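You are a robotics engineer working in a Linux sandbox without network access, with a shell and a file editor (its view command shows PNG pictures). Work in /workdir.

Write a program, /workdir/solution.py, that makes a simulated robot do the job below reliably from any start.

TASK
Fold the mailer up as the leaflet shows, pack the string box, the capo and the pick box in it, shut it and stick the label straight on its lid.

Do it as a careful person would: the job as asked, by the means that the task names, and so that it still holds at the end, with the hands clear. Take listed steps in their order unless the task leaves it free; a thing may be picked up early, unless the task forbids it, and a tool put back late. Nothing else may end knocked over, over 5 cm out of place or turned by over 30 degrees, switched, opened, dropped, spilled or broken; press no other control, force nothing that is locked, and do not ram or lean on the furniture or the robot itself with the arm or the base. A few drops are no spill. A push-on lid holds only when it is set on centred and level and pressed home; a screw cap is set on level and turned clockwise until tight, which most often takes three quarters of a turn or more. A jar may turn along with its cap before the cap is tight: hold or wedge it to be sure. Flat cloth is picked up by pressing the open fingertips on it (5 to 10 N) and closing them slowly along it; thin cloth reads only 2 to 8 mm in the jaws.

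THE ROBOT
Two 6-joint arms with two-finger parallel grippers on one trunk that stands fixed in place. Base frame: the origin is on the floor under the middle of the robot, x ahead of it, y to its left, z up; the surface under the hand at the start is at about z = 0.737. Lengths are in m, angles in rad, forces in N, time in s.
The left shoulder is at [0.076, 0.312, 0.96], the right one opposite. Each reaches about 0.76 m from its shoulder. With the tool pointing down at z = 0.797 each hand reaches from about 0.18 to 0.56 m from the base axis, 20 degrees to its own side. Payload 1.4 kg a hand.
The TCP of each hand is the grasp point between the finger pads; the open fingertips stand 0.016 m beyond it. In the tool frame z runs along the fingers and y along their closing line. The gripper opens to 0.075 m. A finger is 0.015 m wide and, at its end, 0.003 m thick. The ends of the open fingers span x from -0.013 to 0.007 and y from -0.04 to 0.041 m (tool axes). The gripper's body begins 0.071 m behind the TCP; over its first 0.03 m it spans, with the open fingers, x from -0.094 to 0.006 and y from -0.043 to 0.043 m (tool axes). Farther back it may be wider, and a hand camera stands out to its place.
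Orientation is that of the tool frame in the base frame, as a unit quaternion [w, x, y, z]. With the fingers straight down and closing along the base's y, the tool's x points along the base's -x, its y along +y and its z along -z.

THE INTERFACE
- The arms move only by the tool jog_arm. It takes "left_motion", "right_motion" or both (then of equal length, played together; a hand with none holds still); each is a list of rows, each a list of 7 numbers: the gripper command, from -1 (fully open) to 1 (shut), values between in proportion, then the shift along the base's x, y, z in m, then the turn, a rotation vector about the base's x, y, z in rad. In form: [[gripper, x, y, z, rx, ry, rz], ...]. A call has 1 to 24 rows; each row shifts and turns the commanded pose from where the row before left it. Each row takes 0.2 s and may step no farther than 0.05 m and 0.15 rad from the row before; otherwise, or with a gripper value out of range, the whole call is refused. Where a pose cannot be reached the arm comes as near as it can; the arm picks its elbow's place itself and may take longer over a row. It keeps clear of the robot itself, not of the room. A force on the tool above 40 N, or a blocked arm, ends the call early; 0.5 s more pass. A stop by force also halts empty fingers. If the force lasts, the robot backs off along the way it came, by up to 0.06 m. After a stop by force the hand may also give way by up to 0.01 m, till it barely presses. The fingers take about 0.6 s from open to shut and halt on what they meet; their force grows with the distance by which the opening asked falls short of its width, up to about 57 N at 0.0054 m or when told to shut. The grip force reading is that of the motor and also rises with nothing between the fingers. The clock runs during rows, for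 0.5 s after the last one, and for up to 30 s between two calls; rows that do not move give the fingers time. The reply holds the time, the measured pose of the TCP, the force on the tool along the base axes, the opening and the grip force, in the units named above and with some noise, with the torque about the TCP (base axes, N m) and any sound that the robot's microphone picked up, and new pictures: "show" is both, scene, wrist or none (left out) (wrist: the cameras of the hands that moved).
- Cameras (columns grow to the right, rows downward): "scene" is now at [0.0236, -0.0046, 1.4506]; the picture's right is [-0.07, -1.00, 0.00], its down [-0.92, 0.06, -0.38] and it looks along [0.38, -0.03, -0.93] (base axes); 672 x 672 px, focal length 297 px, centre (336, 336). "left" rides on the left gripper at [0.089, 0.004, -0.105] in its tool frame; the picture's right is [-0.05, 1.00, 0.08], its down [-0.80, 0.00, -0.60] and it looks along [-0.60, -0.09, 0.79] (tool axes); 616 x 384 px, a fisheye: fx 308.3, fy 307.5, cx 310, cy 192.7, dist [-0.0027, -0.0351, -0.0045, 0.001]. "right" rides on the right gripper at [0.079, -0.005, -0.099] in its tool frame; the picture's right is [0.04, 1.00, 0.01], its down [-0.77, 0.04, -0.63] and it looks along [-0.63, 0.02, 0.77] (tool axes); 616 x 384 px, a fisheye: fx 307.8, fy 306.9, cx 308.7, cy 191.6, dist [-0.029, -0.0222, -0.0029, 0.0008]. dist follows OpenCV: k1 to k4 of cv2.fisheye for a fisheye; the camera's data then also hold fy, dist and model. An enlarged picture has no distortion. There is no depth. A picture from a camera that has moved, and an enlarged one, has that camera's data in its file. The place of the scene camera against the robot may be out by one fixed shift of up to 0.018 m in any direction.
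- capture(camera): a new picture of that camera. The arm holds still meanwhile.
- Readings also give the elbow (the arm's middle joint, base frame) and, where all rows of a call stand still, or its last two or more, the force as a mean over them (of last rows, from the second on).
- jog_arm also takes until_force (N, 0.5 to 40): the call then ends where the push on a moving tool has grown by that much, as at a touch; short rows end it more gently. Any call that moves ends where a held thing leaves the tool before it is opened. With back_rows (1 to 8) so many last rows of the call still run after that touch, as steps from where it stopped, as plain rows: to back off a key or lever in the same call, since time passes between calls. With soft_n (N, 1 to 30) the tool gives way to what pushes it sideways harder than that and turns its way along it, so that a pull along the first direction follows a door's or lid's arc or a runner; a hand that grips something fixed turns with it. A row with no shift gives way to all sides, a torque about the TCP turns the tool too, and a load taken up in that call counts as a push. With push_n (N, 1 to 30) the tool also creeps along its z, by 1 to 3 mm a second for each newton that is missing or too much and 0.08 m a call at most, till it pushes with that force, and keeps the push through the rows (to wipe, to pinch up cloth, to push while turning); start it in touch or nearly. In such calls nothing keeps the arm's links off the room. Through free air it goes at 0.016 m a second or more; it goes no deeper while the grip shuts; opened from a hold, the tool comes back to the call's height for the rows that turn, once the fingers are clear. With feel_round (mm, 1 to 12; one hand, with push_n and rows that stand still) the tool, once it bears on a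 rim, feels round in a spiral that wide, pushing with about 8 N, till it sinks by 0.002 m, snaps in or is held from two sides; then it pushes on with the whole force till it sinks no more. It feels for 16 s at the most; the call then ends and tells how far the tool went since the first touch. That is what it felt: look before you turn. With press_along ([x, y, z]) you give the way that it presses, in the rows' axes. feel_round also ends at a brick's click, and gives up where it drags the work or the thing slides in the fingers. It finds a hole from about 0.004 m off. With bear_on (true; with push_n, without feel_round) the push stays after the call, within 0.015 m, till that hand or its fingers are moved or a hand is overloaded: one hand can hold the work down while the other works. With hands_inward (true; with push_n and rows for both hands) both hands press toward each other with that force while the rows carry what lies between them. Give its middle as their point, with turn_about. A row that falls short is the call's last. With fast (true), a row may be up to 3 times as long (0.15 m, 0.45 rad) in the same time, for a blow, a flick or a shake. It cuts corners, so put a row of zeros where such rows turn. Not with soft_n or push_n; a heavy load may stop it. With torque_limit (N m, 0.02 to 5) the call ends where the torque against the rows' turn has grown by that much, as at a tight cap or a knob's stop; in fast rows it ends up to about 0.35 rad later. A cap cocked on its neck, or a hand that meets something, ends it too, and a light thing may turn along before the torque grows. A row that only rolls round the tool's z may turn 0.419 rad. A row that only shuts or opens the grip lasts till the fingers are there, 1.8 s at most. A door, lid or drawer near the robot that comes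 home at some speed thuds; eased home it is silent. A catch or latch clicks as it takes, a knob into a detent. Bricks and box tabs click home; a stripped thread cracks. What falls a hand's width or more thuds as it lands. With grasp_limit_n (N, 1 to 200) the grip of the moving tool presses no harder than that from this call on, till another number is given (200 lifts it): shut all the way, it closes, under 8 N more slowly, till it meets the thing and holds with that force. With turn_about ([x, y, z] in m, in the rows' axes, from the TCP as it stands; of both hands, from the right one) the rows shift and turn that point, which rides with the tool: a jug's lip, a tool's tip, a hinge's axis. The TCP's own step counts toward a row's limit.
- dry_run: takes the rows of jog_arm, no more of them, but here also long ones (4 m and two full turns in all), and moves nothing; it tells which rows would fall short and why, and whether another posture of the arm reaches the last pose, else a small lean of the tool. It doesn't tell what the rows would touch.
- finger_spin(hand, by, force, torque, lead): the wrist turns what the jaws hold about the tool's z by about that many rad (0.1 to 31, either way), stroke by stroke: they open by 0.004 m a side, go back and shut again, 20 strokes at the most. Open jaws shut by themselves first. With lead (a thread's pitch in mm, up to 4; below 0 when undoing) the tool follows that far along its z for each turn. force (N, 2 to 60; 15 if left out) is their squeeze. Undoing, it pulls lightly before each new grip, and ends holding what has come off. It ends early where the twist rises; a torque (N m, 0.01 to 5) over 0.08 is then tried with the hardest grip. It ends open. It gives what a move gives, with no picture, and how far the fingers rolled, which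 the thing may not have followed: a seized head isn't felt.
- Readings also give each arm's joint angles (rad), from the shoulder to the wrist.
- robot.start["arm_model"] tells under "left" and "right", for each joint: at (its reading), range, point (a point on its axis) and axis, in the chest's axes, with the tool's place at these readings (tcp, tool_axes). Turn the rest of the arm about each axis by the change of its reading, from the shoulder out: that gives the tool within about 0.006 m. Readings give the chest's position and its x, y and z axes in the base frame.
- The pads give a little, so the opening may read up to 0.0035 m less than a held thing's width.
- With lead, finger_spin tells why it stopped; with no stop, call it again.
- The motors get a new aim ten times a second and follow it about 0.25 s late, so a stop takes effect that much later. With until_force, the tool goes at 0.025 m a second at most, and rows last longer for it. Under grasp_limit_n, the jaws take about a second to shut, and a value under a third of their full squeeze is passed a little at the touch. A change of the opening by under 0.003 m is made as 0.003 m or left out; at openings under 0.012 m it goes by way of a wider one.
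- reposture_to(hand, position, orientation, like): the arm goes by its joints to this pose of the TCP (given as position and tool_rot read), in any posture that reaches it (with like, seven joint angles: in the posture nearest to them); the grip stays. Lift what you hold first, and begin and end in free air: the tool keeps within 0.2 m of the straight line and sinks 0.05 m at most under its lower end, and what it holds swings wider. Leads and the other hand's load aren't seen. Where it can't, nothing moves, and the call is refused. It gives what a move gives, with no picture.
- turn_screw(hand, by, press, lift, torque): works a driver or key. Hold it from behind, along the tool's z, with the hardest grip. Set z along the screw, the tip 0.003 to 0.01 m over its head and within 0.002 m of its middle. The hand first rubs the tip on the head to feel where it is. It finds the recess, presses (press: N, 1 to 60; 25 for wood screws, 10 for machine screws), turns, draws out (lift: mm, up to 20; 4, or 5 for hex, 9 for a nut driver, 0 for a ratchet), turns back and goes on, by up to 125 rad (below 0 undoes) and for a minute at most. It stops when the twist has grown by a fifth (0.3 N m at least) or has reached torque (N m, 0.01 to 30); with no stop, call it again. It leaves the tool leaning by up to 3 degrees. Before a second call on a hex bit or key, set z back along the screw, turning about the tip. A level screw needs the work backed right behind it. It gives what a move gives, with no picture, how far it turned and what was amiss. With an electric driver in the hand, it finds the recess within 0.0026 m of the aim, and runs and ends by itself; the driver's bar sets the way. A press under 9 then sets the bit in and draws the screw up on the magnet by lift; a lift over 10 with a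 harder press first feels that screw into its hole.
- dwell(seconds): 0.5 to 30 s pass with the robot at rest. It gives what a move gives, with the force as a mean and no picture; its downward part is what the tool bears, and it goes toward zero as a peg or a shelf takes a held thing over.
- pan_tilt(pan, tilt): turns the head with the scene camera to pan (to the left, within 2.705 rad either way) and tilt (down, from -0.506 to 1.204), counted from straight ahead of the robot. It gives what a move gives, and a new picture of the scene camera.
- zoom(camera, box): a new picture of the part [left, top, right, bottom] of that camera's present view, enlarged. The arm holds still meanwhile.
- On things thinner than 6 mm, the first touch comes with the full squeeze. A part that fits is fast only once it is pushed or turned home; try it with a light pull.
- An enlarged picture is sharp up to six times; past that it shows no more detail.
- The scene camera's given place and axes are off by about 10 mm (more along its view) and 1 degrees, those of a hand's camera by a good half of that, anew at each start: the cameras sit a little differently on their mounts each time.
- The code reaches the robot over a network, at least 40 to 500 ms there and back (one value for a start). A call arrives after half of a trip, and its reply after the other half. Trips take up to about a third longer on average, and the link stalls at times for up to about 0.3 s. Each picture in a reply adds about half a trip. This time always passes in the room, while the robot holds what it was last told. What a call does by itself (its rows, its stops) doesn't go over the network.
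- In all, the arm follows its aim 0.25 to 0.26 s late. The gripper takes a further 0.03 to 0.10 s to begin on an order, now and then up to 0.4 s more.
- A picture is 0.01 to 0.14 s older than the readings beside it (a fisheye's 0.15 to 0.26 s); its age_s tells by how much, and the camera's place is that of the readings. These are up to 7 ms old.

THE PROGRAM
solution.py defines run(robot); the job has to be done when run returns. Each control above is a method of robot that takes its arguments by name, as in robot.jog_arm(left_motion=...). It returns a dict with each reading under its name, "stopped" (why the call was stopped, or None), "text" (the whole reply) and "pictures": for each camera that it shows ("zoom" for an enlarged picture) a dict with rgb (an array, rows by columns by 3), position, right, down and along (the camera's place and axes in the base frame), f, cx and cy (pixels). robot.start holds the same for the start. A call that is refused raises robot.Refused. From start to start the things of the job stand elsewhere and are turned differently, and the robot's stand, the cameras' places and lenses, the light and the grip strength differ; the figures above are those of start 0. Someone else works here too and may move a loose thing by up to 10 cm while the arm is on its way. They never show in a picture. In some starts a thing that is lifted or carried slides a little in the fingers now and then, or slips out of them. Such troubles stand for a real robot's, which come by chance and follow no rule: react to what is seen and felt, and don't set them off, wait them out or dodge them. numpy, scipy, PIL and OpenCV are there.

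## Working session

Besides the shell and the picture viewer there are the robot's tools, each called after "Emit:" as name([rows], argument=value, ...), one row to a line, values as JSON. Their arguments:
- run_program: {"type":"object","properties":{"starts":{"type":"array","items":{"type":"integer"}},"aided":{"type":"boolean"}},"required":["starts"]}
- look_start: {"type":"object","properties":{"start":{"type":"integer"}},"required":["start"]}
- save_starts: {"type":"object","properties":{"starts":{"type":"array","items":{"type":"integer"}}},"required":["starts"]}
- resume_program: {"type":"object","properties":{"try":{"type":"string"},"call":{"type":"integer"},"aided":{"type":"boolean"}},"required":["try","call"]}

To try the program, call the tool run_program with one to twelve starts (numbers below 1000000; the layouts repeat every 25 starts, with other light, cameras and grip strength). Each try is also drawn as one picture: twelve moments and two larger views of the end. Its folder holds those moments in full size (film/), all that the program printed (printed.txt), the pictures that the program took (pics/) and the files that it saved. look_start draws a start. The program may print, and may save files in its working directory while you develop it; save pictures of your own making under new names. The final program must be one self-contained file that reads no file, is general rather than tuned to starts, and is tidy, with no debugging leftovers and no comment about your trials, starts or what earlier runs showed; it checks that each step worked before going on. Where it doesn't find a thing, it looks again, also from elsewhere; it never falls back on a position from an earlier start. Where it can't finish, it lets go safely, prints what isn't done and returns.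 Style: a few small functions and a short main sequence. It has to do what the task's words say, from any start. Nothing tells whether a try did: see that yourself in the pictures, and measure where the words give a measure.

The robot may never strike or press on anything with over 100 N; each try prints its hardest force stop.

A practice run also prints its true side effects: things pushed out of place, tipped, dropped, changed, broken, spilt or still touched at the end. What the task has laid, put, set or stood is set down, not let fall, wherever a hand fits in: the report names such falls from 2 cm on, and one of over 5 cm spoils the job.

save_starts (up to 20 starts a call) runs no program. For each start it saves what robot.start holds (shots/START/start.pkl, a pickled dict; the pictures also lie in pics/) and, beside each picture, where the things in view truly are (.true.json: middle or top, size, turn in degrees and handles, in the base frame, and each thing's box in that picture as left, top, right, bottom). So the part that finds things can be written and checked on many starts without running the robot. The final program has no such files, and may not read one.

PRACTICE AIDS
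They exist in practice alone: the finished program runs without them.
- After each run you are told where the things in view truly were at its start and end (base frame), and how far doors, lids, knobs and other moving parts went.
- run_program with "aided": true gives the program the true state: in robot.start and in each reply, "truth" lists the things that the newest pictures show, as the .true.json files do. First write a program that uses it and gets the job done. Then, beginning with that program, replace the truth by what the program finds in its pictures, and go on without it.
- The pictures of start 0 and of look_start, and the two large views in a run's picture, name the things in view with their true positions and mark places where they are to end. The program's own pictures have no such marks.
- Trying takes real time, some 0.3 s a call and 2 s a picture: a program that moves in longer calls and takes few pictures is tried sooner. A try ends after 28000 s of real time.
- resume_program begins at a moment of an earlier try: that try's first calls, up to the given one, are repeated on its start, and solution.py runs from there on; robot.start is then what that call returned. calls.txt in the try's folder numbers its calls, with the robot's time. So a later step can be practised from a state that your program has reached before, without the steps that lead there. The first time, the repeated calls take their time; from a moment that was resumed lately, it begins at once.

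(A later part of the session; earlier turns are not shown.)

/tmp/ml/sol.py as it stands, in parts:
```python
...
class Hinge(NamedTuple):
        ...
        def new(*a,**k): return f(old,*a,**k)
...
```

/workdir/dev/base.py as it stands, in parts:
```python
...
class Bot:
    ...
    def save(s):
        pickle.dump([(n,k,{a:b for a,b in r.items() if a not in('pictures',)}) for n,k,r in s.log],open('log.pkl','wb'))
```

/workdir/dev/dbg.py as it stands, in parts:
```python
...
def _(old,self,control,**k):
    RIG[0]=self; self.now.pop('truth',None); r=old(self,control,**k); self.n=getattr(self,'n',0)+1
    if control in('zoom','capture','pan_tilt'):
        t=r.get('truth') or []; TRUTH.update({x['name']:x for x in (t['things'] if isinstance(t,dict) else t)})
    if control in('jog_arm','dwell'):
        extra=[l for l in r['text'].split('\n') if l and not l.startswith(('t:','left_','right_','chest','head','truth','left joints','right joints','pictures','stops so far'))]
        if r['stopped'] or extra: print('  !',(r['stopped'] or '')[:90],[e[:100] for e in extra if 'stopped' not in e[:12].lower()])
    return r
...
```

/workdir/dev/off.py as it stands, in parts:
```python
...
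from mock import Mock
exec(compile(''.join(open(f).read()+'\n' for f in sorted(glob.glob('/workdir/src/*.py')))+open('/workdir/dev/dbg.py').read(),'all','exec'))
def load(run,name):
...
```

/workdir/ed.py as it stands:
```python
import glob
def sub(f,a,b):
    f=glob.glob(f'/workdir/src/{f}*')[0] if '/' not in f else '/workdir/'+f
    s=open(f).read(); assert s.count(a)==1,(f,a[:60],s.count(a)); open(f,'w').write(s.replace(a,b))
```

Emit:
run_program(starts=[0,3,5,9,12,16], aided=true)

```text
start 0: the program ran to its end; ended at 650 s after 385 calls; force stops 0; side effects: none; picture: runs/098_start0/film.png
truly, at the start (base frame, m): mailer middle [0.401, -0.107, 0.739], turned -34.0 degrees; string box middle [0.373, 0.289, 0.752], turned -86.0 degrees; mailer inside top [0.403, -0.104, 0.74], turned -34.0 degrees; capo middle [0.459, 0.3, 0.753], turned -82.0 degrees; pick box middle [0.559, 0.306, 0.753], turned -177.0 degrees; label middle [0.484, -0.361, 0.812], turned -83.0 degrees; mailer left front ear middle [0.251, -0.112, 0.739], turned to -0.0 degrees (shut 90.0, open 0.0); mailer left outer wall middle [0.296, -0.037, 0.739], turned to 0.0 degrees (shut 90.0, open 0.0); mailer left wall top middle [0.27, -0.02, 0.739], turned to 0.0 degrees (shut 90.0, open 0.0); mailer left inner wall middle [0.245, -0.003, 0.739], turned to 0.0 degrees (shut 90.0, open 0.0); mailer front wall middle [0.352, -0.181, 0.739], turned to 0.0 degrees (shut 90.0, open 0.0); mailer left back ear middle [0.348, 0.034, 0.739], turned to 0.0 degrees (shut 90.0, open 0.0); mailer back wall middle [0.45, -0.033, 0.739], turned to -0.0 degrees (shut 90.0, open 0.0); mailer left lid wing middle [0.41, 0.101, 0.739], turned to 0.0 degrees (shut 90.0, open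 0.0); mailer right front ear middle [0.454, -0.248, 0.739], turned to -0.0 degrees (shut 90.0, open 0.0); black player clock key middle [0.105, 0.75, 0.788], slid to -0.0 (shut 0.0, open 0.003)
truly, at the end (base frame, m): mailer middle [0.417, -0.043, 0.739], turned -87.0 degrees; string box middle [0.373, 0.289, 0.752], turned -86.0 degrees; mailer inside top [0.421, -0.043, 0.74], turned -87.0 degrees; capo middle [0.459, 0.3, 0.753], turned -82.0 degrees; pick box middle [0.559, 0.306, 0.753], turned -177.0 degrees; label middle [0.484, -0.361, 0.812], turned -83.0 degrees; empty can middle [0.146, -0.712, 0.953], turned -176.0 degrees; empty can middle [0.061, -0.719, 0.953], turned -176.0 degrees; chess clock middle [0.047, 0.74, 0.752], turned -171.0 degrees; spares tray middle [0.459, 0.3, 0.742], turned -82.0 degrees; label feeder middle [0.521, -0.357, 0.775], turned -83.0 degrees; mailer right inner wall middle [0.426, -0.23, 0.739], turned to 0.2 degrees (shut 90.0, open 0.0); mailer right wall top middle [0.424, -0.2, 0.739], turned to -0.2 degrees (shut 90.0, open 0.0); mailer right front ear middle [0.378, -0.134, 0.772], turned to 103.2 degrees (shut 90.0, open 0.0); mailer right outer wall middle [0.423, -0.169, 0.739], turned to 0.0 degrees (shut 90.0, open 0.0)
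truly, parts that move: mailer left front ear turns from 90 (shut) to 0 (open) degrees: -0 at the start, -26.3 to 163.1 on the way, 91.5 at the end; mailer left outer wall turns from 90 (shut) to 0 (open) degrees: 0 at the start, -1.8 to 0 on the way, 0 at the end; mailer left wall top turns from 90 (shut) to 0 (open) degrees: 0 at the start, 0 to 1.4 on the way, 1.1 at the end; mailer left inner wall turns from 90 (shut) to 0 (open) degrees: 0 at the start, 0 to 1.2 on the way, 1.1 at the end; mailer front wall turns from 90 (shut) to 0 (open) degrees: 0 at the start, 0 to 145.3 on the way, 73 at the end; mailer left back ear turns from 90 (shut) to 0 (open) degrees: 0 at the start, -6.8 to 165.2 on the way, 73.5 at the end; mailer back wall turns from 90 (shut) to 0 (open) degrees: -0 at the start, -0 to 138.7 on the way, 67.5 at the end; mailer left lid wing turns from 90 (shut) to 0 (open) degrees: 0 at the start, 0 to 7.7 on the way, 1.9 at the end

start 3: the program ran to its end; ended at 19 s after 28 calls; force stops 0; side effects: none; picture: runs/098_start3/film.png
truly, at the start (base frame, m): mailer middle [0.443, 0.141, 0.745], turned -94.0 degrees; string box middle [0.322, 0.443, 0.757], turned -77.0 degrees; mailer inside top [0.447, 0.141, 0.746], turned -94.0 degrees; capo middle [0.409, 0.468, 0.76], turned -74.0 degrees; pick box middle [0.505, 0.491, 0.759], turned 2.0 degrees; label middle [0.565, -0.142, 0.818], turned -80.0 degrees; mailer right front ear middle [0.346, 0.026, 0.745], turned to -0.0 degrees (shut 90.0, open 0.0); mailer left front ear middle [0.364, 0.269, 0.745], turned to -0.0 degrees (shut 90.0, open 0.0); mailer left inner wall middle [0.456, 0.328, 0.745], turned to 0.0 degrees (shut 90.0, open 0.0); mailer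 left wall top middle [0.454, 0.298, 0.745], turned to 0.0 degrees (shut 90.0, open 0.0); spares tray middle [0.409, 0.468, 0.749], turned -74.0 degrees; mailer front wall middle [0.354, 0.148, 0.745], turned to 0.0 degrees (shut 90.0, open 0.0); mailer left outer wall middle [0.452, 0.267, 0.745], turned to 0.0 degrees (shut 90.0, open 0.0); mailer right outer wall middle [0.434, 0.016, 0.745], turned to 0.0 degrees (shut 90.0, open 0.0); mailer right wall top middle [0.431, -0.015, 0.745], turned to 0.0 degrees (shut 90.0, open 0.0); mailer right inner wall middle [0.429, -0.045, 0.745], turned to 0.0 degrees (shut 90.0, open 0.0)
truly, at the end (base frame, m): mailer middle [0.443, 0.141, 0.745], turned -94.0 degrees; string box middle [0.322, 0.443, 0.757], turned -77.0 degrees; mailer inside top [0.447, 0.141, 0.746], turned -94.0 degrees; capo middle [0.409, 0.468, 0.76], turned -74.0 degrees; pick box middle [0.505, 0.491, 0.759], turned 2.0 degrees; label middle [0.565, -0.142, 0.818], turned -80.0 degrees; mailer left front ear middle [0.364, 0.269, 0.745], turned to -0.0 degrees (shut 90.0, open 0.0); spares tray middle [0.409, 0.468, 0.749], turned -74.0 degrees; mailer left inner wall middle [0.456, 0.328, 0.745], turned to 0.0 degrees (shut 90.0, open 0.0); mailer left wall top middle [0.454, 0.298, 0.745], turned to 0.0 degrees (shut 90.0, open 0.0); mailer left outer wall middle [0.452, 0.267, 0.745], turned to 0.0 degrees (shut 90.0, open 0.0); mailer right front ear middle [0.346, 0.026, 0.745], turned to -0.0 degrees (shut 90.0, open 0.0); mailer right inner wall middle [0.429, -0.045, 0.745], turned to 0.0 degrees (shut 90.0, open 0.0); mailer front wall middle [0.354, 0.148, 0.745], turned to 0.0 degrees (shut 90.0, open 0.0); mailer right wall top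 middle [0.431, -0.015, 0.745], turned to 0.0 degrees (shut 90.0, open 0.0); mailer right outer wall middle [0.434, 0.016, 0.745], turned to 0.0 degrees (shut 90.0, open 0.0)
truly, parts that move: mailer right front ear turns from 90 (shut) to 0 (open) degrees: -0 at the start, -0 to -0 on the way, -0 at the end; mailer left front ear turns from 90 (shut) to 0 (open) degrees: -0 at the start, -0 to -0 on the way, -0 at the end; mailer left inner wall turns from 90 (shut) to 0 (open) degrees: 0 at the start, 0 to 0 on the way, 0 at the end; mailer left wall top turns from 90 (shut) to 0 (open) degrees: 0 at the start, 0 to 0 on the way, 0 at the end; mailer front wall turns from 90 (shut) to 0 (open) degrees: 0 at the start, 0 to 0 on the way, 0 at the end; mailer left outer wall turns from 90 (shut) to 0 (open) degrees: 0 at the start, 0 to 0 on the way, 0 at the end; mailer right outer wall turns from 90 (shut) to 0 (open) degrees: 0 at the start, 0 to 0 on the way, 0 at the end; mailer right wall top turns from 90 (shut) to 0 (open) degrees: 0 at the start, 0 to 0 on the way, 0 at the end

start 5: the program ran to its end; ended at 723 s after 433 calls; force stops 0; side effects: none; picture: runs/098_start5/film.png
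truly, at the start (base frame, m): mailer middle [0.456, 0.017, 0.733], turned 159.0 degrees; string box middle [0.433, 0.306, 0.747], turned -88.0 degrees; mailer inside top [0.455, 0.013, 0.734], turned 159.0 degrees; capo middle [0.512, 0.313, 0.748], turned -85.0 degrees; pick box middle [0.586, 0.32, 0.747], turned -82.0 degrees; label middle [0.576, -0.315, 0.806], turned -87.0 degrees; black player clock key middle [0.184, 0.649, 0.776], slid to -0.0 (shut 0.0, open 0.003); clock reset key middle [0.131, 0.642, 0.773], slid to -0.0 (shut 0.0, open 0.003); mailer right lid wing middle [0.293, -0.112, 0.733], turned to 0.0 degrees (shut 90.0, open 0.0); mailer right back ear middle [0.311, -0.022, 0.733], turned to 0.0 degrees (shut 90.0, open 0.0); chess clock middle [0.131, 0.642, 0.743], turned -172.0 degrees; mailer lid middle [0.394, -0.148, 0.733], turned to -0.0 degrees (shut 90.0, open 0.0); mailer back wall middle [0.425, -0.067, 0.733], turned to -0.0 degrees (shut 90.0, open 0.0); white player clock key middle [0.078, 0.634, 0.776], slid to -0.0 (shut 0.0, open 0.003); mailer tuck flap middle [0.364, -0.226, 0.733], turned to -0.0 degrees (shut 90.0, open 0.0); mailer right outer wall middle [0.339, 0.062, 0.733], turned to -0.0 degrees (shut 90.0, open 0.0)
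truly, at the end (base frame, m): mailer middle [0.45, -0.021, 0.733], turned -85.0 degrees; string box middle [0.433, 0.306, 0.747], turned -88.0 degrees; mailer inside top [0.454, -0.021, 0.734], turned -85.0 degrees; capo middle [0.512, 0.313, 0.748], turned -85.0 degrees; pick box middle [0.586, 0.32, 0.747], turned -82.0 degrees; label middle [0.576, -0.315, 0.806], turned -87.0 degrees; black player clock key middle [0.184, 0.649, 0.776], slid to -0.0 (shut 0.0, open 0.003); white player clock key middle [0.078, 0.634, 0.776], slid to -0.0 (shut 0.0, open 0.003); chess clock middle [0.131, 0.642, 0.743], turned -172.0 degrees; empty can middle [0.233, -0.731, 0.948], turned -175.0 degrees; empty can middle [0.148, -0.738, 0.948], turned -175.0 degrees; mailer right inner wall middle [0.467, -0.208, 0.733], turned to 0.3 degrees (shut 90.0, open 0.0); mailer right wall top middle [0.465, -0.178, 0.733], turned to -0.3 degrees (shut 90.0, open 0.0); mailer right front ear middle [0.413, -0.113, 0.766], turned to 103.6 degrees (shut 90.0, open 0.0); spares tray middle [0.512, 0.313, 0.737], turned -85.0 degrees; mailer right outer wall middle [0.462, -0.147, 0.733], turned to 0.0 degrees (shut 90.0, open 0.0)
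truly, parts that move: black player clock key slides from 0 (shut) to 3 (open) mm: -0 at the start, -0 to -0 on the way, -0 at the end; clock reset key slides from 0 (shut) to 3 (open) mm: -0 at the start, -0 to -0 on the way, -0 at the end; mailer right lid wing turns from 90 (shut) to 0 (open) degrees: 0 at the start, 0 to 0.5 on the way, -0 at the end; mailer right back ear turns from 90 (shut) to 0 (open) degrees: 0 at the start, -14.4 to 0.7 on the way, -1.3 at the end; mailer lid turns from 90 (shut) to 0 (open) degrees: -0 at the start, -0.2 to 22.7 on the way, 8.6 at the end; mailer back wall turns from 90 (shut) to 0 (open) degrees: -0 at the start, -0 to 142.8 on the way, 69.8 at the end; white player clock key slides from 0 (shut) to 3 (open) mm: -0 at the start, -0 to -0 on the way, -0 at the end; mailer tuck flap turns from 90 (shut) to 0 (open) degrees: -0 at the start, -1.2 to -0 on the way, -0.8 at the end

start 9: the program ran to its end; ended at 4 s after 2 calls; force stops 0; side effects: none; picture: runs/098_start9/film.png
truly, at the start (base frame, m): mailer middle [0.474, 0.046, 0.737], turned -94.0 degrees; string box middle [0.505, 0.445, 0.75], turned -99.0 degrees; mailer inside top [0.478, 0.046, 0.738], turned -94.0 degrees; capo middle [0.584, 0.437, 0.751], turned -96.0 degrees; pick box middle [0.653, 0.41, 0.75], turned 91.0 degrees; label middle [0.565, -0.272, 0.81], turned -91.0 degrees; empty can middle [0.176, -0.604, 0.957], turned 179.0 degrees; mailer right inner wall middle [0.461, -0.141, 0.737], turned to 0.0 degrees (shut 90.0, open 0.0); label feeder middle [0.603, -0.273, 0.773], turned -91.0 degrees; clock reset key middle [0.298, 0.823, 0.781], slid to -0.0 (shut 0.0, open 0.003); white player clock key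 middle [0.243, 0.839, 0.783], slid to -0.0 (shut 0.0, open 0.003); black player clock key middle [0.352, 0.806, 0.783], slid to -0.0 (shut 0.0, open 0.003); mailer right wall top middle [0.463, -0.11, 0.737], turned to 0.0 degrees (shut 90.0, open 0.0); mailer right front ear middle [0.378, -0.07, 0.737], turned to -0.0 degrees (shut 90.0, open 0.0); chess clock middle [0.298, 0.823, 0.749], turned 163.0 degrees; mailer right outer wall middle [0.465, -0.08, 0.737], turned to 0.0 degrees (shut 90.0, open 0.0)
truly, at the end (base frame, m): mailer middle [0.474, 0.046, 0.737], turned -94.0 degrees; string box middle [0.505, 0.445, 0.75], turned -99.0 degrees; mailer inside top [0.478, 0.046, 0.738], turned -94.0 degrees; capo middle [0.584, 0.437, 0.751], turned -96.0 degrees; pick box middle [0.653, 0.41, 0.75], turned 91.0 degrees; label middle [0.565, -0.272, 0.81], turned -91.0 degrees; empty can middle [0.176, -0.604, 0.957], turned 179.0 degrees; empty can middle [0.091, -0.602, 0.957], turned 179.0 degrees; clock reset key middle [0.298, 0.823, 0.781], slid to -0.0 (shut 0.0, open 0.003); white player clock key middle [0.243, 0.839, 0.783], slid to -0.0 (shut 0.0, open 0.003); black player clock key middle [0.352, 0.806, 0.783], slid to -0.0 (shut 0.0, open 0.003); chess clock middle [0.298, 0.823, 0.749], turned 163.0 degrees; mailer right front ear middle [0.378, -0.07, 0.737], turned to -0.0 degrees (shut 90.0, open 0.0); mailer right inner wall middle [0.461, -0.141, 0.737], turned to 0.0 degrees (shut 90.0, open 0.0); mailer right wall top middle [0.463, -0.11, 0.737], turned to 0.0 degrees (shut 90.0, open 0.0)
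truly, parts that move: mailer right inner wall turns from 90 (shut) to 0 (open) degrees: 0 at the start, 0 to 0 on the way, 0 at the end; clock reset key slides from 0 (shut) to 3 (open) mm: -0 at the start, -0 to -0 on the way, -0 at the end; white player clock key slides from 0 (shut) to 3 (open) mm: -0 at the start, -0 to -0 on the way, -0 at the end; black player clock key slides from 0 (shut) to 3 (open) mm: -0 at the start, -0 to -0 on the way, -0 at the end; mailer right wall top turns from 90 (shut) to 0 (open) degrees: 0 at the start, 0 to 0 on the way, 0 at the end; mailer right front ear turns from 90 (shut) to 0 (open) degrees: -0 at the start, -0 to -0 on the way, -0 at the end; mailer right outer wall turns from 90 (shut) to 0 (open) degrees: 0 at the start, 0 to 0 on the way, 0 at the end

start 12: the program ran to its end; ended at 472 s after 271 calls; force stops 0; side effects: none; picture: runs/098_start12/film.png
truly, at the start (base frame, m): mailer middle [0.392, 0.035, 0.734], turned -69.0 degrees; string box middle [0.298, 0.412, 0.747], turned -89.0 degrees; mailer inside top [0.396, 0.037, 0.735], turned -69.0 degrees; capo middle [0.39, 0.419, 0.748], turned -86.0 degrees; pick box middle [0.475, 0.437, 0.747], turned 68.0 degrees; label middle [0.481, -0.266, 0.807], turned -85.0 degrees; mailer left inner wall middle [0.327, 0.21, 0.734], turned to 0.0 degrees (shut 90.0, open 0.0); spares tray middle [0.39, 0.419, 0.737], turned -86.0 degrees; label feeder middle [0.518, -0.262, 0.77], turned -85.0 degrees; mailer left wall top middle [0.337, 0.182, 0.734], turned to 0.0 degrees (shut 90.0, open 0.0); mailer left outer wall middle [0.348, 0.153, 0.734], turned to 0.0 degrees (shut 90.0, open 0.0); mailer left front ear middle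 [0.267, 0.119, 0.734], turned to -0.0 degrees (shut 90.0, open 0.0); mailer left back ear middle [0.432, 0.18, 0.734], turned to 0.0 degrees (shut 90.0, open 0.0); sandwich press switch middle [0.621, -0.66, 0.92], turned to -7.0 degrees (shut -7.0, open 7.0); mailer left lid wing middle [0.521, 0.198, 0.734], turned to 0.0 degrees (shut 90.0, open 0.0); mailer right inner wall middle [0.458, -0.14, 0.734], turned to 0.0 degrees (shut 90.0, open 0.0)
truly, at the end (base frame, m): mailer middle [0.399, 0.031, 0.734], turned -79.0 degrees; string box middle [0.298, 0.412, 0.747], turned -89.0 degrees; mailer inside top [0.403, 0.032, 0.735], turned -79.0 degrees; capo middle [0.39, 0.419, 0.748], turned -86.0 degrees; pick box middle [0.475, 0.437, 0.747], turned 68.0 degrees; label middle [0.481, -0.266, 0.807], turned -85.0 degrees; spares tray middle [0.39, 0.419, 0.737], turned -86.0 degrees; empty can middle [0.144, -0.669, 0.949], turned -173.0 degrees; label feeder middle [0.518, -0.262, 0.77], turned -85.0 degrees; mailer right front ear middle [0.351, -0.102, 0.758], turned to -7.9 degrees (shut 90.0, open 0.0); mailer right inner wall middle [0.434, -0.153, 0.734], turned to 0.1 degrees (shut 90.0, open 0.0); mailer left inner wall middle [0.363, 0.215, 0.735], turned to 0.7 degrees (shut 90.0, open 0.0); mailer right wall top middle [0.428, -0.123, 0.734], turned to -0.1 degrees (shut 90.0, open 0.0); mailer right outer wall middle [0.422, -0.093, 0.734], turned to 0.0 degrees (shut 90.0, open 0.0); mailer left wall top middle [0.369, 0.185, 0.734], turned to 1.1 degrees (shut 90.0, open 0.0); mailer right lid wing middle [0.488, -0.06, 0.85], turned to -11.3 degrees (shut 90.0, open 0.0)
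truly, parts that move: mailer left inner wall turns from 90 (shut) to 0 (open) degrees: 0 at the start, 0 to 0.7 on the way, 0.7 at the end; mailer left wall top turns from 90 (shut) to 0 (open) degrees: 0 at the start, 0 to 2.4 on the way, 1.1 at the end; mailer left outer wall turns from 90 (shut) to 0 (open) degrees: 0 at the start, -2.8 to 0.1 on the way, 0.1 at the end; mailer left front ear turns from 90 (shut) to 0 (open) degrees: -0 at the start, -20.1 to 158.1 on the way, 88.4 at the end; mailer left back ear turns from 90 (shut) to 0 (open) degrees: 0 at the start, -5.7 to 55.6 on the way, -2.1 at the end; sandwich press switch turns from -7 (shut) to 7 (open) degrees: -7 at the start, -7 to -7 on the way, -7 at the end; mailer left lid wing turns from 90 (shut) to 0 (open) degrees: 0 at the start, -0.6 to 5.8 on the way, -0.6 at the end; mailer right inner wall turns from 90 (shut) to 0 (open) degrees: 0 at the start, -0.1 to 1.6 on the way, 0.1 at the end

start 16: the program ran to its end; ended at 450 s after 271 calls; force stops 1, the hardest at 40 N; side effects: none; picture: runs/098_start16/film.png
truly, at the start (base frame, m): mailer middle [0.458, -0.009, 0.751], turned -65.0 degrees; string box middle [0.412, 0.392, 0.766], turned -88.0 degrees; mailer inside top [0.461, -0.007, 0.753], turned -65.0 degrees; capo middle [0.495, 0.399, 0.766], turned -85.0 degrees; pick box middle [0.56, 0.431, 0.765], turned -104.0 degrees; label middle [0.554, -0.277, 0.825], turned -81.0 degrees; mailer left inner wall middle [0.38, 0.162, 0.751], turned to 0.0 degrees (shut 90.0, open 0.0); mailer left wall top middle [0.393, 0.134, 0.751], turned to 0.0 degrees (shut 90.0, open 0.0); mailer left outer wall middle [0.405, 0.106, 0.751], turned to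 0.0 degrees (shut 90.0, open 0.0); empty can middle [0.221, -0.644, 0.967], turned -173.0 degrees; mailer left front ear middle [0.327, 0.066, 0.751], turned to -0.0 degrees (shut 90.0, open 0.0); mailer left back ear middle [0.487, 0.139, 0.751], turned to 0.0 degrees (shut 90.0, open 0.0); spares tray middle [0.495, 0.399, 0.755], turned -85.0 degrees; mailer left lid wing middle [0.575, 0.163, 0.751], turned to 0.0 degrees (shut 90.0, open 0.0); mailer front wall middle [0.377, -0.046, 0.751], turned to 0.0 degrees (shut 90.0, open 0.0); mailer right front ear middle [0.429, -0.156, 0.751], turned to -0.0 degrees (shut 90.0, open 0.0)
truly, at the end (base frame, m): mailer middle [0.458, 0.029, 0.751], turned -79.0 degrees; string box middle [0.412, 0.392, 0.766], turned -88.0 degrees; mailer inside top [0.462, 0.03, 0.753], turned -79.0 degrees; capo middle [0.495, 0.399, 0.766], turned -85.0 degrees; pick box middle [0.56, 0.431, 0.765], turned -104.0 degrees; label middle [0.554, -0.277, 0.825], turned -81.0 degrees; empty can middle [0.221, -0.644, 0.967], turned -173.0 degrees; empty can middle [0.136, -0.654, 0.967], turned -173.0 degrees; black player clock key middle [0.187, 0.74, 0.793], slid to -0.0 (shut 0.0, open 0.003); chess clock middle [0.136, 0.75, 0.761], turned 168.0 degrees; spares tray middle [0.495, 0.399, 0.755], turned -85.0 degrees; mailer left inner wall middle [0.422, 0.213, 0.752], turned to 0.6 degrees (shut 90.0, open 0.0); mailer right front ear middle [0.404, -0.106, 0.771], turned to -0.7 degrees (shut 90.0, open 0.0); label feeder middle [0.591, -0.271, 0.787], turned -81.0 degrees; mailer left wall top middle [0.428, 0.183, 0.751], turned to 1.1 degrees (shut 90.0, open 0.0); mailer right inner wall middle [0.494, -0.155, 0.751],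 turned to 0.2 degrees (shut 90.0, open 0.0)
truly, parts that move: mailer left inner wall turns from 90 (shut) to 0 (open) degrees: 0 at the start, 0 to 0.6 on the way, 0.6 at the end; mailer left wall top turns from 90 (shut) to 0 (open) degrees: 0 at the start, 0 to 2 on the way, 1.1 at the end; mailer left outer wall turns from 90 (shut) to 0 (open) degrees: 0 at the start, -2.4 to 0.6 on the way, 0 at the end; mailer left front ear turns from 90 (shut) to 0 (open) degrees: -0 at the start, -1.2 to 131.7 on the way, 73 at the end; mailer left back ear turns from 90 (shut) to 0 (open) degrees: 0 at the start, -4.7 to 59.2 on the way, 6 at the end; mailer left lid wing turns from 90 (shut) to 0 (open) degrees: 0 at the start, 0 to 6.2 on the way, 2.7 at the end; mailer front wall turns from 90 (shut) to 0 (open) degrees: 0 at the start, 0 to 115.4 on the way, 49.3 at the end; mailer right front ear turns from 90 (shut) to 0 (open) degrees: -0 at the start, -0.7 to -0 on the way, -0.7 at the end
```

```bash
cd /workdir; for s in 3 9; do cat runs/098_start$s/trace.txt | cut -c1-170; done; cat runs/098_start0/trace.txt | cut -c1-150 | head -120
```

```text
3    see scene 0.98 n 308 [ -7.6 -16.3   1.7] err [ 4 -7  0]
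28 ERROR FAILED finding the things: Trouble('the label is not to be seen') [('get_bearings', 1058), ('survey', 1002), ('locate', 983)]
28 END FAILED finding the things: Trouble('the label is not to be seen') t=18 real 36 cpu 5
2   !  ['right hand out of reach, approached as far as the arm can: row 5 (row 5: the arm would meet the robo']
2 ERROR FAILED finding the things: Trouble('an arm was stopped on its way') [('get_bearings', 1057), ('find_blank', 1026), ('park', 864), ('travel', 855), ('move', 755)]
2 END FAILED finding the things: Trouble('an arm was stopped on its way') t=4 real 5 cpu 1
3    see scene 0.89 n 319 [13.8 -5.7 -1. ] err [-7  6  0]
5   locate label err [-9.5  7.6  6.6] -1.3 tilt 0
7   locate string box err [-4.6  4.1  6.2] -0.2 tilt 0
9   locate pick box err [-4.6  3.5  5.2] -0.3 tilt 0
11   locate capo err [-5.8  3.6  6.2] -0.9 tilt 0
16    see left 0.99 n 167 [  4.6 -11.5  -0.5] err [-3 -5  0]
19    see left 0.93 n 114 [ 2.6  3.4 -0.1] err [ 0 -2 -1]
41    see right 0.84 n 197 [-2.6 -0.8 -0.2] err [-2 -1  0]
76   bearings (0.402 -0.107 -33) err [1 0 1] 
76   table [ 240.  -110.   737.8] leaflet [735.   15.  737.8]
77   look (0.402 -0.107 -33) err [1 0 1] 
77 - turning the blank 0 t=107
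77   MOVE to (0.422 -0.037 -58) crowd [0.1 0.  0.  0.  0. ]
77   best 4 l[-40 150  21] t0@-180 c@93 | r[ 70 -88  21] t0@-180 c@-147
90    see scene 0.94 n 317 [  8.8 -17.5   5.4] err [1 0 0]
90   look (0.410 -0.060 -45) err [1 0 0] 
90   MOVE to (0.420 -0.040 -63) crowd [0. 0. 0. 0. 0.]
90   best 5 l[-70  88  21] t0@-180 c@165 | r[ 70 -88  21] t0@-180 c@165
101    see scene 0.93 n 317 [-1.8 -0.6  3. ] err [1 0 0]
101   look (0.415 -0.044 -53) err [1 0 0] 
101   MOVE to (0.425 -0.044 -67) crowd [0. 0. 0. 0. 0.]
101   best 5 l[-125    0   21] t0@-180 c@-67 | r[125   0  21] t0@-180 c@-7
115   look (0.419 -0.045 -62) err [1 0 0] 
115   MOVE to (0.430 -0.040 -82) crowd [0. 0. 0. 0. 0.]
115   best 4 l[-125    0   21] t0@-180 c@122 | r[125   0  21] t0@-180 c@2
129    see scene 0.93 n 317 [ 0.9 -4.9  1.9] err [1 0 0]
129   look (0.419 -0.042 -73) err [1 0 0] 
130   look (0.419 -0.042 -73) err [1 0 0] 
130 - raising the front wall 0 t=199
130   MOVE to (0.430 -0.060 -98) crowd [0.  0.  0.  0.  0.2]
130   best 4 l[-125    0   21] t0@-180 c@-167 | r[125   0  21] t0@-180 c@-167
142    see scene 0.92 n 317 [ 0.6 -3.6  1.7] err [1 0 0]
142   look (0.425 -0.055 -89) err [1 0 0] 
142   plan 5 5s l[-134  -82   25] t6@-180 c@-90 | r[ 20 -48  21] t15@-47 c@-108
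180   look (0.425 -0.055 -89) err [1 0 0] fearL=0~13 front=0~13
180 - raising the front wall 1 t=285
180   plan 1 2s l[ -19 -106   55] t40@-141 c@165 | r[40 10 21] t30@-1 c@-91
225   look (0.426 -0.055 -89) err [1 0 1] fearL=9~-4 fearR=-12~0 front=18~87
225 - raising the back wall 0 t=341
225   plan 0 1s l[-134   82   25] t10@-127 c@-89 | r[20 48 21] t15@-61 c@-122
254    see scene 0.64 n 442 [-0.9 -0.2 -0. ] err [0 1 1]
254   look (0.425 -0.054 -89) err [0 1 1] back=0~20 fearL=9~-4 fearR=-12~0 front=87
254 - raising the back wall 1 t=393
254   plan 0 1s l[-160  193   53] t64@-161 c@-75 | r[  0 -15  21] t30@-121 c@-154
256    see scene 0.63 n 315 [-0.1  0.1 -0.1] err [0 1 1]
262    see left 0.60 n 97 [-1.1  2.6  0.8] err [-1  3  1]
270    see scene 0.66 n 440 [1.2 0.1 0.7] err [0 0 1]
270   look (0.425 -0.055 -89) err [0 0 1] back=19~51 bearL=9~7 fearL=-3 fearR=-12~0
270 - raising the back wall 2 t=425
270   plan 1 1s l[-106  208  124] t80@-166 c@-76 | r[186   0  21] t30@-91 c@-124
272    see scene 0.64 n 402 [ 0.2 -0.2  0.1] err [1 0 1]
278    see left 0.48 n 81 [0. 0. 0.] err [ 0 -1  0]
288    see scene 0.63 n 440 [-1.   1.4  0.5] err [ 1 -1  0]
288   look (0.416 -0.054 -86) err [ 1 -1  0] back=19~79 fearR=-12~0 wingL=2
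288 - folding the left front ear in 0 t=466
288   plan 0 0s l[-137 -120   58] t25@180 c@-37 | r[40  0 21] t15@-64 c@-95
290    see scene 0.57 n 277 [-0.   0.1  0. ] err [1 0 0]
303    see scene 0.59 n 435 [-1.9  0.8  0.1] err [ 0 -1  0]
303   look (0.415 -0.054 -86) err [ 0 -1  0] back=79 fearL=-3~92 fearR=-12~0 front=85
303 - folding the left back ear in 0 t=494
303   plan 0 0s l[-151   91   56] t25@180 c@-37 | r[40  0 21] t30@-34 c@-68
305    see scene 0.61 n 316 [ 0.   0.1 -0.1] err [ 0 -1  0]
311    see left 0.54 n 107 [0. 0. 0.] err [ 0 -1  0]
318    see scene 0.66 n 405 [ 0.7  0.6 -0.1] err [0 0 0]
318   look (0.416 -0.053 -86) err [0 0 0] back=77~71 bearL=4~96 fearL=-3~92 fearR=-12~0 front=78
318 - folding the right front ear in 0 t=521
318   plan 0 0s r[ 144 -108   54] t25@0 c@-66 | l[-40   0  21] t15@-124 c@-93
320    see scene 0.57 n 237 [-0.2 -0.1  0.3] err [0 0 1]
328    see right 0.66 n 181 [-0.   0.6 -0.1] err [0 1 0]
335    see scene 0.68 n 402 [ 0.8 -0.8  0.7] err [1 1 1]
335   look (0.417 -0.050 -86) err [1 1 1] back=68~71 bearL=92~95 fearL=92 fearR=92~-1
335 - folding the right front ear in 1 t=550
335   plan 0 0s r[ 142 -115   50] t25@0 c@-66 | l[-40   0  21] t15@-154 c@-93
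337    see scene 0.62 n 231 [-0.1 -0.2  0.2] err [0 0 1]
351    see scene 0.67 n 409 [ 0.6  1.1 -0.5] err [0 0 0]
351   look (0.417 -0.046 -87) err [0 0 0] bearL=74~95 fearR=99~-0 front=76
351 - folding the right front ear in 2 t=581
351   plan 0 0s r[ 142 -116   50] t25@0 c@-65 | l[-40   0  21] t15@-153 c@-92
353    see scene 0.65 n 235 [ 0.1 -0.1  0. ] err [0 0 0]
368    see scene 0.68 n 405 [ 0.9 -1.2 -0.3] err [1 1 0]
368   look (0.418 -0.043 -87) err [1 1 0] bearL=74~96 fearR=103~-1
368 - folding the right front ear in 3 t=614
368   plan 0 0s r[ 139 -126   45] t25@0 c@177 | l[-40   0  21] t15@177 c@-152
377    see right 0.53 n 68 [0. 0. 0.] err [1 0 0]
385    see scene 0.68 n 404 [-0.   0.4 -0.2] err [1 0 0]
385   look (0.418 -0.043 -87) err [1 0 0] bearL=74~95 fearR=103~-1 front=73
385 ERROR FAILED folding the right front ear in: Trouble('folding the right front ear in does not work') [('fold_ear', 1538), ('persist', 1327)]
385 END FAILED folding the right front ear in: Trouble('folding the right front ear in does not work') t=650 real 886 cpu 37
```

```bash
cd /workdir; python3 - <<'E'
from ed import sub
sub('dev/dbg.py',"    if control in('zoom','capture','pan_tilt'):","    if 1:")
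E
python3 m.py 098_start0 660 2 './ov_254*' './ov_335*' './ov_225*' './ov_288*'; grep -B1 -A3 -i "reach" runs/098_start9/calls.txt | head; cat runs/098_start9/calls.txt | cut -c1-300; cat runs/098_start9/printed.txt
```

```text
runs/098_start0 4 (1320, 1320)
1 1.3 s pan_tilt
2 4.2 s jog_arm
```

View /tmp/a.png

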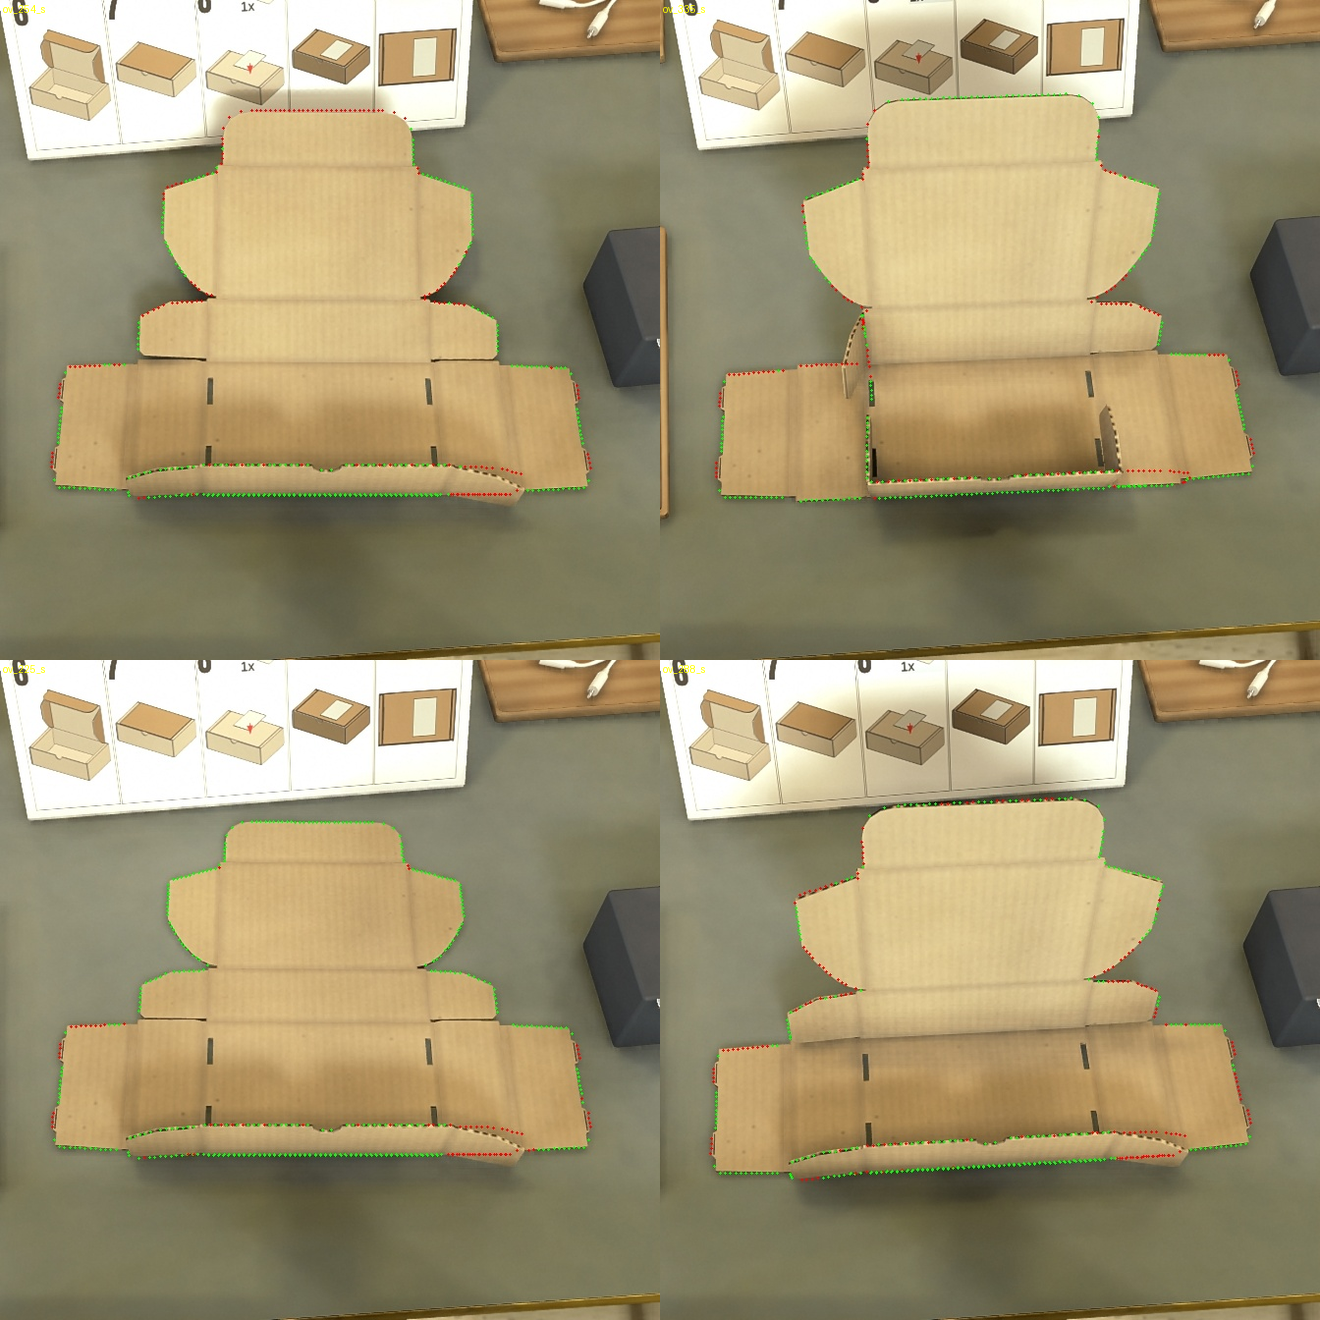

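```bash
cd /workdir; for s in 5 12 16; do echo == $s; cat runs/098_start$s/trace.txt | grep -vE "see scene 0.[6-9]|locate|best|table" | awk '$1>70' | cut -c1-130 | sed 's/folding the//; s/raising the//' | awk -v s=$s 's!=5 || $1<200 || /!|look|ERR/'; done
```

```text
== 5
74   bearings (0.456 0.016 -201) err [ 0 -1  0] 
75   look (0.456 0.017 -201) err [0 0 0] 
75 - turning the blank 0 t=99
75   MOVE to (0.406 0.007 -175) crowd [0. 0. 0. 0. 0.]
92   look (0.435 0.015 -188) err [0 0 0] 
92   MOVE to (0.415 0.025 -160) crowd [0.  0.  0.  1.2 0. ]
109   look (0.424 0.027 -173) err [-1 -1  1] 
109   MOVE to (0.414 0.027 -149) crowd [0.  0.4 0.  0.  0. ]
123   look (0.429 0.034 -162) err [-1  0  1] 
123   MOVE to (0.389 0.014 -140) crowd [0.  0.  0.  0.  0.1]
137   look (0.409 0.027 -151) err [0 0 0] 
137   MOVE to (0.439 -0.003 -125) crowd [0.  1.3 3.6 0.8 0. ]
148   look (0.419 0.004 -140) err [-1 -1  0] 
148   MOVE to (0.459 -0.006 -118) crowd [8.8 4.4 0.4 0.  0. ]
162   look (0.443 -0.007 -128) err [ 0 -1  0] 
162   MOVE to (0.453 -0.027 -101) crowd [1.2 0.4 0.  0.  0. ]
176   look (0.440 -0.020 -112) err [-1  0  1] 
176   MOVE to (0.450 -0.020 -93) crowd [0.  0.  0.  0.2 0.2]
190   look (0.445 -0.020 -101) err [0 0 0] 
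190   MOVE to (0.450 -0.020 -74) crowd [0.2 0.3 0.1 0.1 0.2]
204   look (0.446 -0.021 -84) err [0 0 1] 
206   look (0.446 -0.021 -85) err [0 0 0] 
240   look (0.446 -0.021 -84) err [-1  0  1] fearL=0~13 front=0~12
279   look (0.447 -0.021 -85) err [0 0 0] fearL=9~-5 fearR=-13~0 front=17~88
306   look (0.447 -0.021 -85) err [-1  0  0] back=0~23 fearL=-4 fearR=-13~0 front=87
322   look (0.446 -0.026 -84) err [0 0 0] back=22~50 bearL=9 fearR=-13~0 front=86
340   look (0.446 -0.026 -84) err [0 0 0] back=22~90 bearL=9~-4 fearR=-13~0 wingL=2
354   look (0.446 -0.026 -84) err [-1  0  0] back=82~89 bearL=9~-4 fearL=-4~95 fearR=-13~0 front=81 lid=11~1
371   look (0.449 -0.024 -84) err [0 0 0] bearL=-3~94 fearL=-4~95 fearR=-13~0 front=78 lid=11~-3 wingL=-0
386   look (0.450 -0.021 -85) err [-1  0  0] back=74~80 bearL=86~95 fearL=94 fearR=95~-1 lid=10~-5 wingL=1
401   look (0.450 -0.021 -85) err [-1  0  0] back=70~80 bearL=86~95 fearR=102~-1 lid=9~-5
417   look (0.450 -0.021 -85) err [-1  0  0] back=70~80 bearL=86~95 fearR=104~-1 lid=9~-5
433   look (0.450 -0.021 -85) err [0 0 0] back=70~80 bearL=86~95 fearR=104~-1 front=74~72 lid=9~-5
433 ERROR FAILED  right front ear in: Trouble('folding the right front ear in does not work') [('fold_ear', 1538), ('pe
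== 12
75   bearings (0.391 0.035 -69) err [-1  0  0] 
76   look (0.391 0.035 -69) err [-1  0  0] 
76 -  front wall 0 t=112
76   MOVE to (0.381 0.025 -88) crowd [0.3 0.3 0.1 0.  0. ]
88   look (0.385 0.027 -82) err [0 0 1] 
88   MOVE to (0.390 0.020 -106) crowd [0.  0.1 0.  0.3 0.6]
100   look (0.388 0.022 -99) err [-1 -1  1] 
100   plan 8 9s l[-134  -82   25] t6@180 c@-90 | r[ 20 -48  21] t15@9 c@-81
126   look (0.388 0.022 -99) err [-1 -1  1] fearL=9~12 front=0~15
126 -  front wall 1 t=202
126   plan 0 1s l[ -38 -107   53] t35@-152 c@-10 | r[15 10 21] t15@39 c@-80
161   look (0.389 0.022 -100) err [-1 -1  0] fearL=-3 fearR=-8~0 front=17~87
161 -  back wall 0 t=247
161   plan 0 1s l[-134   82   25] t6@-180 c@-90 | r[20 48 21] t15@-20 c@41
187   look (0.389 0.022 -100) err [-1  0  0] back=0~20 fearR=-8~0 front=85
187 -  back wall 1 t=297
187   MOVE to (0.390 0.020 -74) crowd [0.  0.  1.1 0.9 0.2]
198   look (0.390 0.020 -82) err [-1  0  0] back=0~20 bearL=9~5 fearR=-8~0
198   plan 1 6s l[-160  193   54] t64@-161 c@-75 | r[  0 -15  21] t30@-50 c@-16
206    see left 0.37 n 102 [0. 0. 0.] err [-3 -1  0]
214   look (0.391 0.021 -82) err [-1  0  0] back=20~50 fearR=-8~0
214 -  back wall 2 t=348
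214   plan 0 1s l[-106  209  122] t68@-177 c@-88 | r[186   0  21] t30@-38 c@-4
231   look (0.391 0.022 -82) err [-2  0  0] back=20~78 fearR=-8~0 wingR=-11~0
231 -  back wall 3 t=387
231   plan 0 1s l[-106  130  179] t55@171 c@-96 | r[186   0  21] t30@-98 c@-132
239    see left 0.39 n 182 [0. 0. 0.] err [-3 -1  0]
247    see scene 0.53 n 456 [0. 0. 0.] err [-4 -1 -1]
248    see scene 0.57 n 443 [0.9 0.5 0.4] err [-3 -1  0]
248   look (0.392 0.022 -81) err [-3 -1  0] back=20~90 bearL=9~-2 fearR=-8~0 wingR=-11~0
248 -  left front ear in 0 t=422
248   plan 0 0s l[-147  -92   60] t25@180 c@171 | r[40  0 21] t30@-69 c@-102
250    see scene 0.27 n 266 [0. 0. 0.] err [-4 -8 -2]
250  left front ear in: it is not seen where it was
254    see scene 0.55 n 443 [0. 0. 0.] err [-1 -2 -1]
255    see scene 0.59 n 446 [-1.6  0.9  0.6] err [-2 -1  0]
255   look (0.394 0.029 -79) err [-2 -1  0] back=82~89 bearL=9~-2 fearR=-8~0 front=83~86 wingR=-11~0
255 -  left front ear in 0 t=440
255   plan 0 0s l[-149  -90   60] t25@180 c@168 | r[40  0 21] t30@-71 c@-104
263    see left 0.40 n 205 [0. 0. 0.] err [-4 -2  0]
270    see scene 0.48 n 436 [0. 0. 0.] err [-2  1  0]
271    see scene 0.48 n 390 [0. 0. 0.] err [-2 -2  0]
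271   look (0.394 0.029 -79) err [-5 -2  0] back=82~89 bearL=9~-2 fearL=-3~90 fearR=-8~0 lid=11~2 wingR=-11~0
271 ERROR FAILED  left front ear in: Trouble('the mailer is not to be made out') [('fold_ear', 1538), ('persist', 1324)
271 END FAILED  left front ear in: Trouble('the mailer is not to be made out') t=472 real 692 cpu 41
== 16
81   look (0.443 0.046 -82) err [0 0 0] 
81   plan 8 5s l[-134  -82   25] t6@180 c@-90 | r[ 20 -48  21] t15@5 c@-114
106   look (0.443 0.046 -82) err [0 0 0] fearL=9 front=0~18
106 -  front wall 1 t=169
106   plan 0 1s l[ -19 -105   59] t40@-141 c@165 | r[40 10 21] t30@-8 c@-98
130   ! stopped in row 1 (right hand): the force on the tool passed its limit at 40 N (the reading []
130  front wall: an arm was stopped on its way
135   look (0.478 0.047 -84) err [0 0 0] front=16~66
135 -  front wall 2 t=208
135   plan 0 1s l[-19 -77  89] t33@-158 c@172 | r[40 10 21] t30@-6 c@-96
162   look (0.477 0.045 -84) err [0 0 0] fearL=10~-2 front=65~97
162 -  back wall 0 t=250
162   plan 0 1s l[-134   82   25] t10@-127 c@-89 | r[20 48 21] t15@-66 c@-127
203   look (0.477 0.046 -84) err [0 0 0] back=0~18 bearL=0~12 fearL=10~-2 front=65~98
203 -  back wall 1 t=316
203   plan 0 9s l[-160  197   40] t54@-149 c@-71 | r[20 10 21] t43@-96 c@-96
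211    see left 0.43 n 102 [0. 0. 0.] err [-3 -1  0]
219   look (0.480 0.048 -84) err [0 0 1] back=18~52 bearL=10~1 fearL=10~-2 front=65~98
219 -  back wall 2 t=357
219   MOVE to (0.450 0.020 -74) crowd [0. 0. 0. 0. 0.]
233   look (0.461 0.030 -79) err [0 0 0] back=50 bearL=10~2 fearL=10~-2 front=65~98
233   plan 0 3s l[-106  210  123] t68@-166 c@-78 | r[186   0  21] t0@-180 c@-96
235    see scene 0.56 n 417 [-0.1  0.1 -0.1] err [0 0 0]
244    see left 0.59 n 85 [ 1.9  1.4 -0.8] err [ 2  1 -1]
254   look (0.459 0.030 -79) err [1 1 0] back=50~80 bearL=10~0 fearL=10~-2 front=65~99 wingL=3~0
254 -  left front ear in 0 t=421
254   plan 0 0s l[-143 -100   68] t25@-180 c@-44 | r[40  0 21] t15@-71 c@-102
270    see scene 0.50 n 433 [0. 0. 0.] err [0 0 0]
271    see scene 0.41 n 428 [0. 0. 0.] err [-15   0   0]
271   look (0.458 0.029 -79) err [0 0 0] back=78~81 bearL=10~-0 fearL=10~90 front=65~99
271 ERROR FAILED  left front ear in: Trouble('the mailer is not to be made out') [('fold_ear', 1538), ('persist', 1324)
271 END FAILED  left front ear in: Trouble('the mailer is not to be made out') t=449 real 675 cpu 37
```

```bash
cd /workdir; ls runs/098_start3/pics | head -8; python3 - <<'E'
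from PIL import Image
import glob
fs=['098_start16/ov_135*','098_start16/ov_162*','098_start12/ov_250*','098_start3/pics/003*png','098_start9/film/*','098_start16/ov_270*']
M=Image.new('RGB',(1500,1000))
for i,f in enumerate(fs):
    im=Image.open(sorted(glob.glob('runs/'+f))[-1]).convert('RGB'); M.paste(im.resize((500,int(500*im.height/im.width))),(i%3*500,i//3*500))
M.save('/tmp/a.png')
E
```

```text
000_left.json
000_left.png
000_right.json
000_right.png
000_scene.json
000_scene.png
001_scene.json
001_scene.png
```

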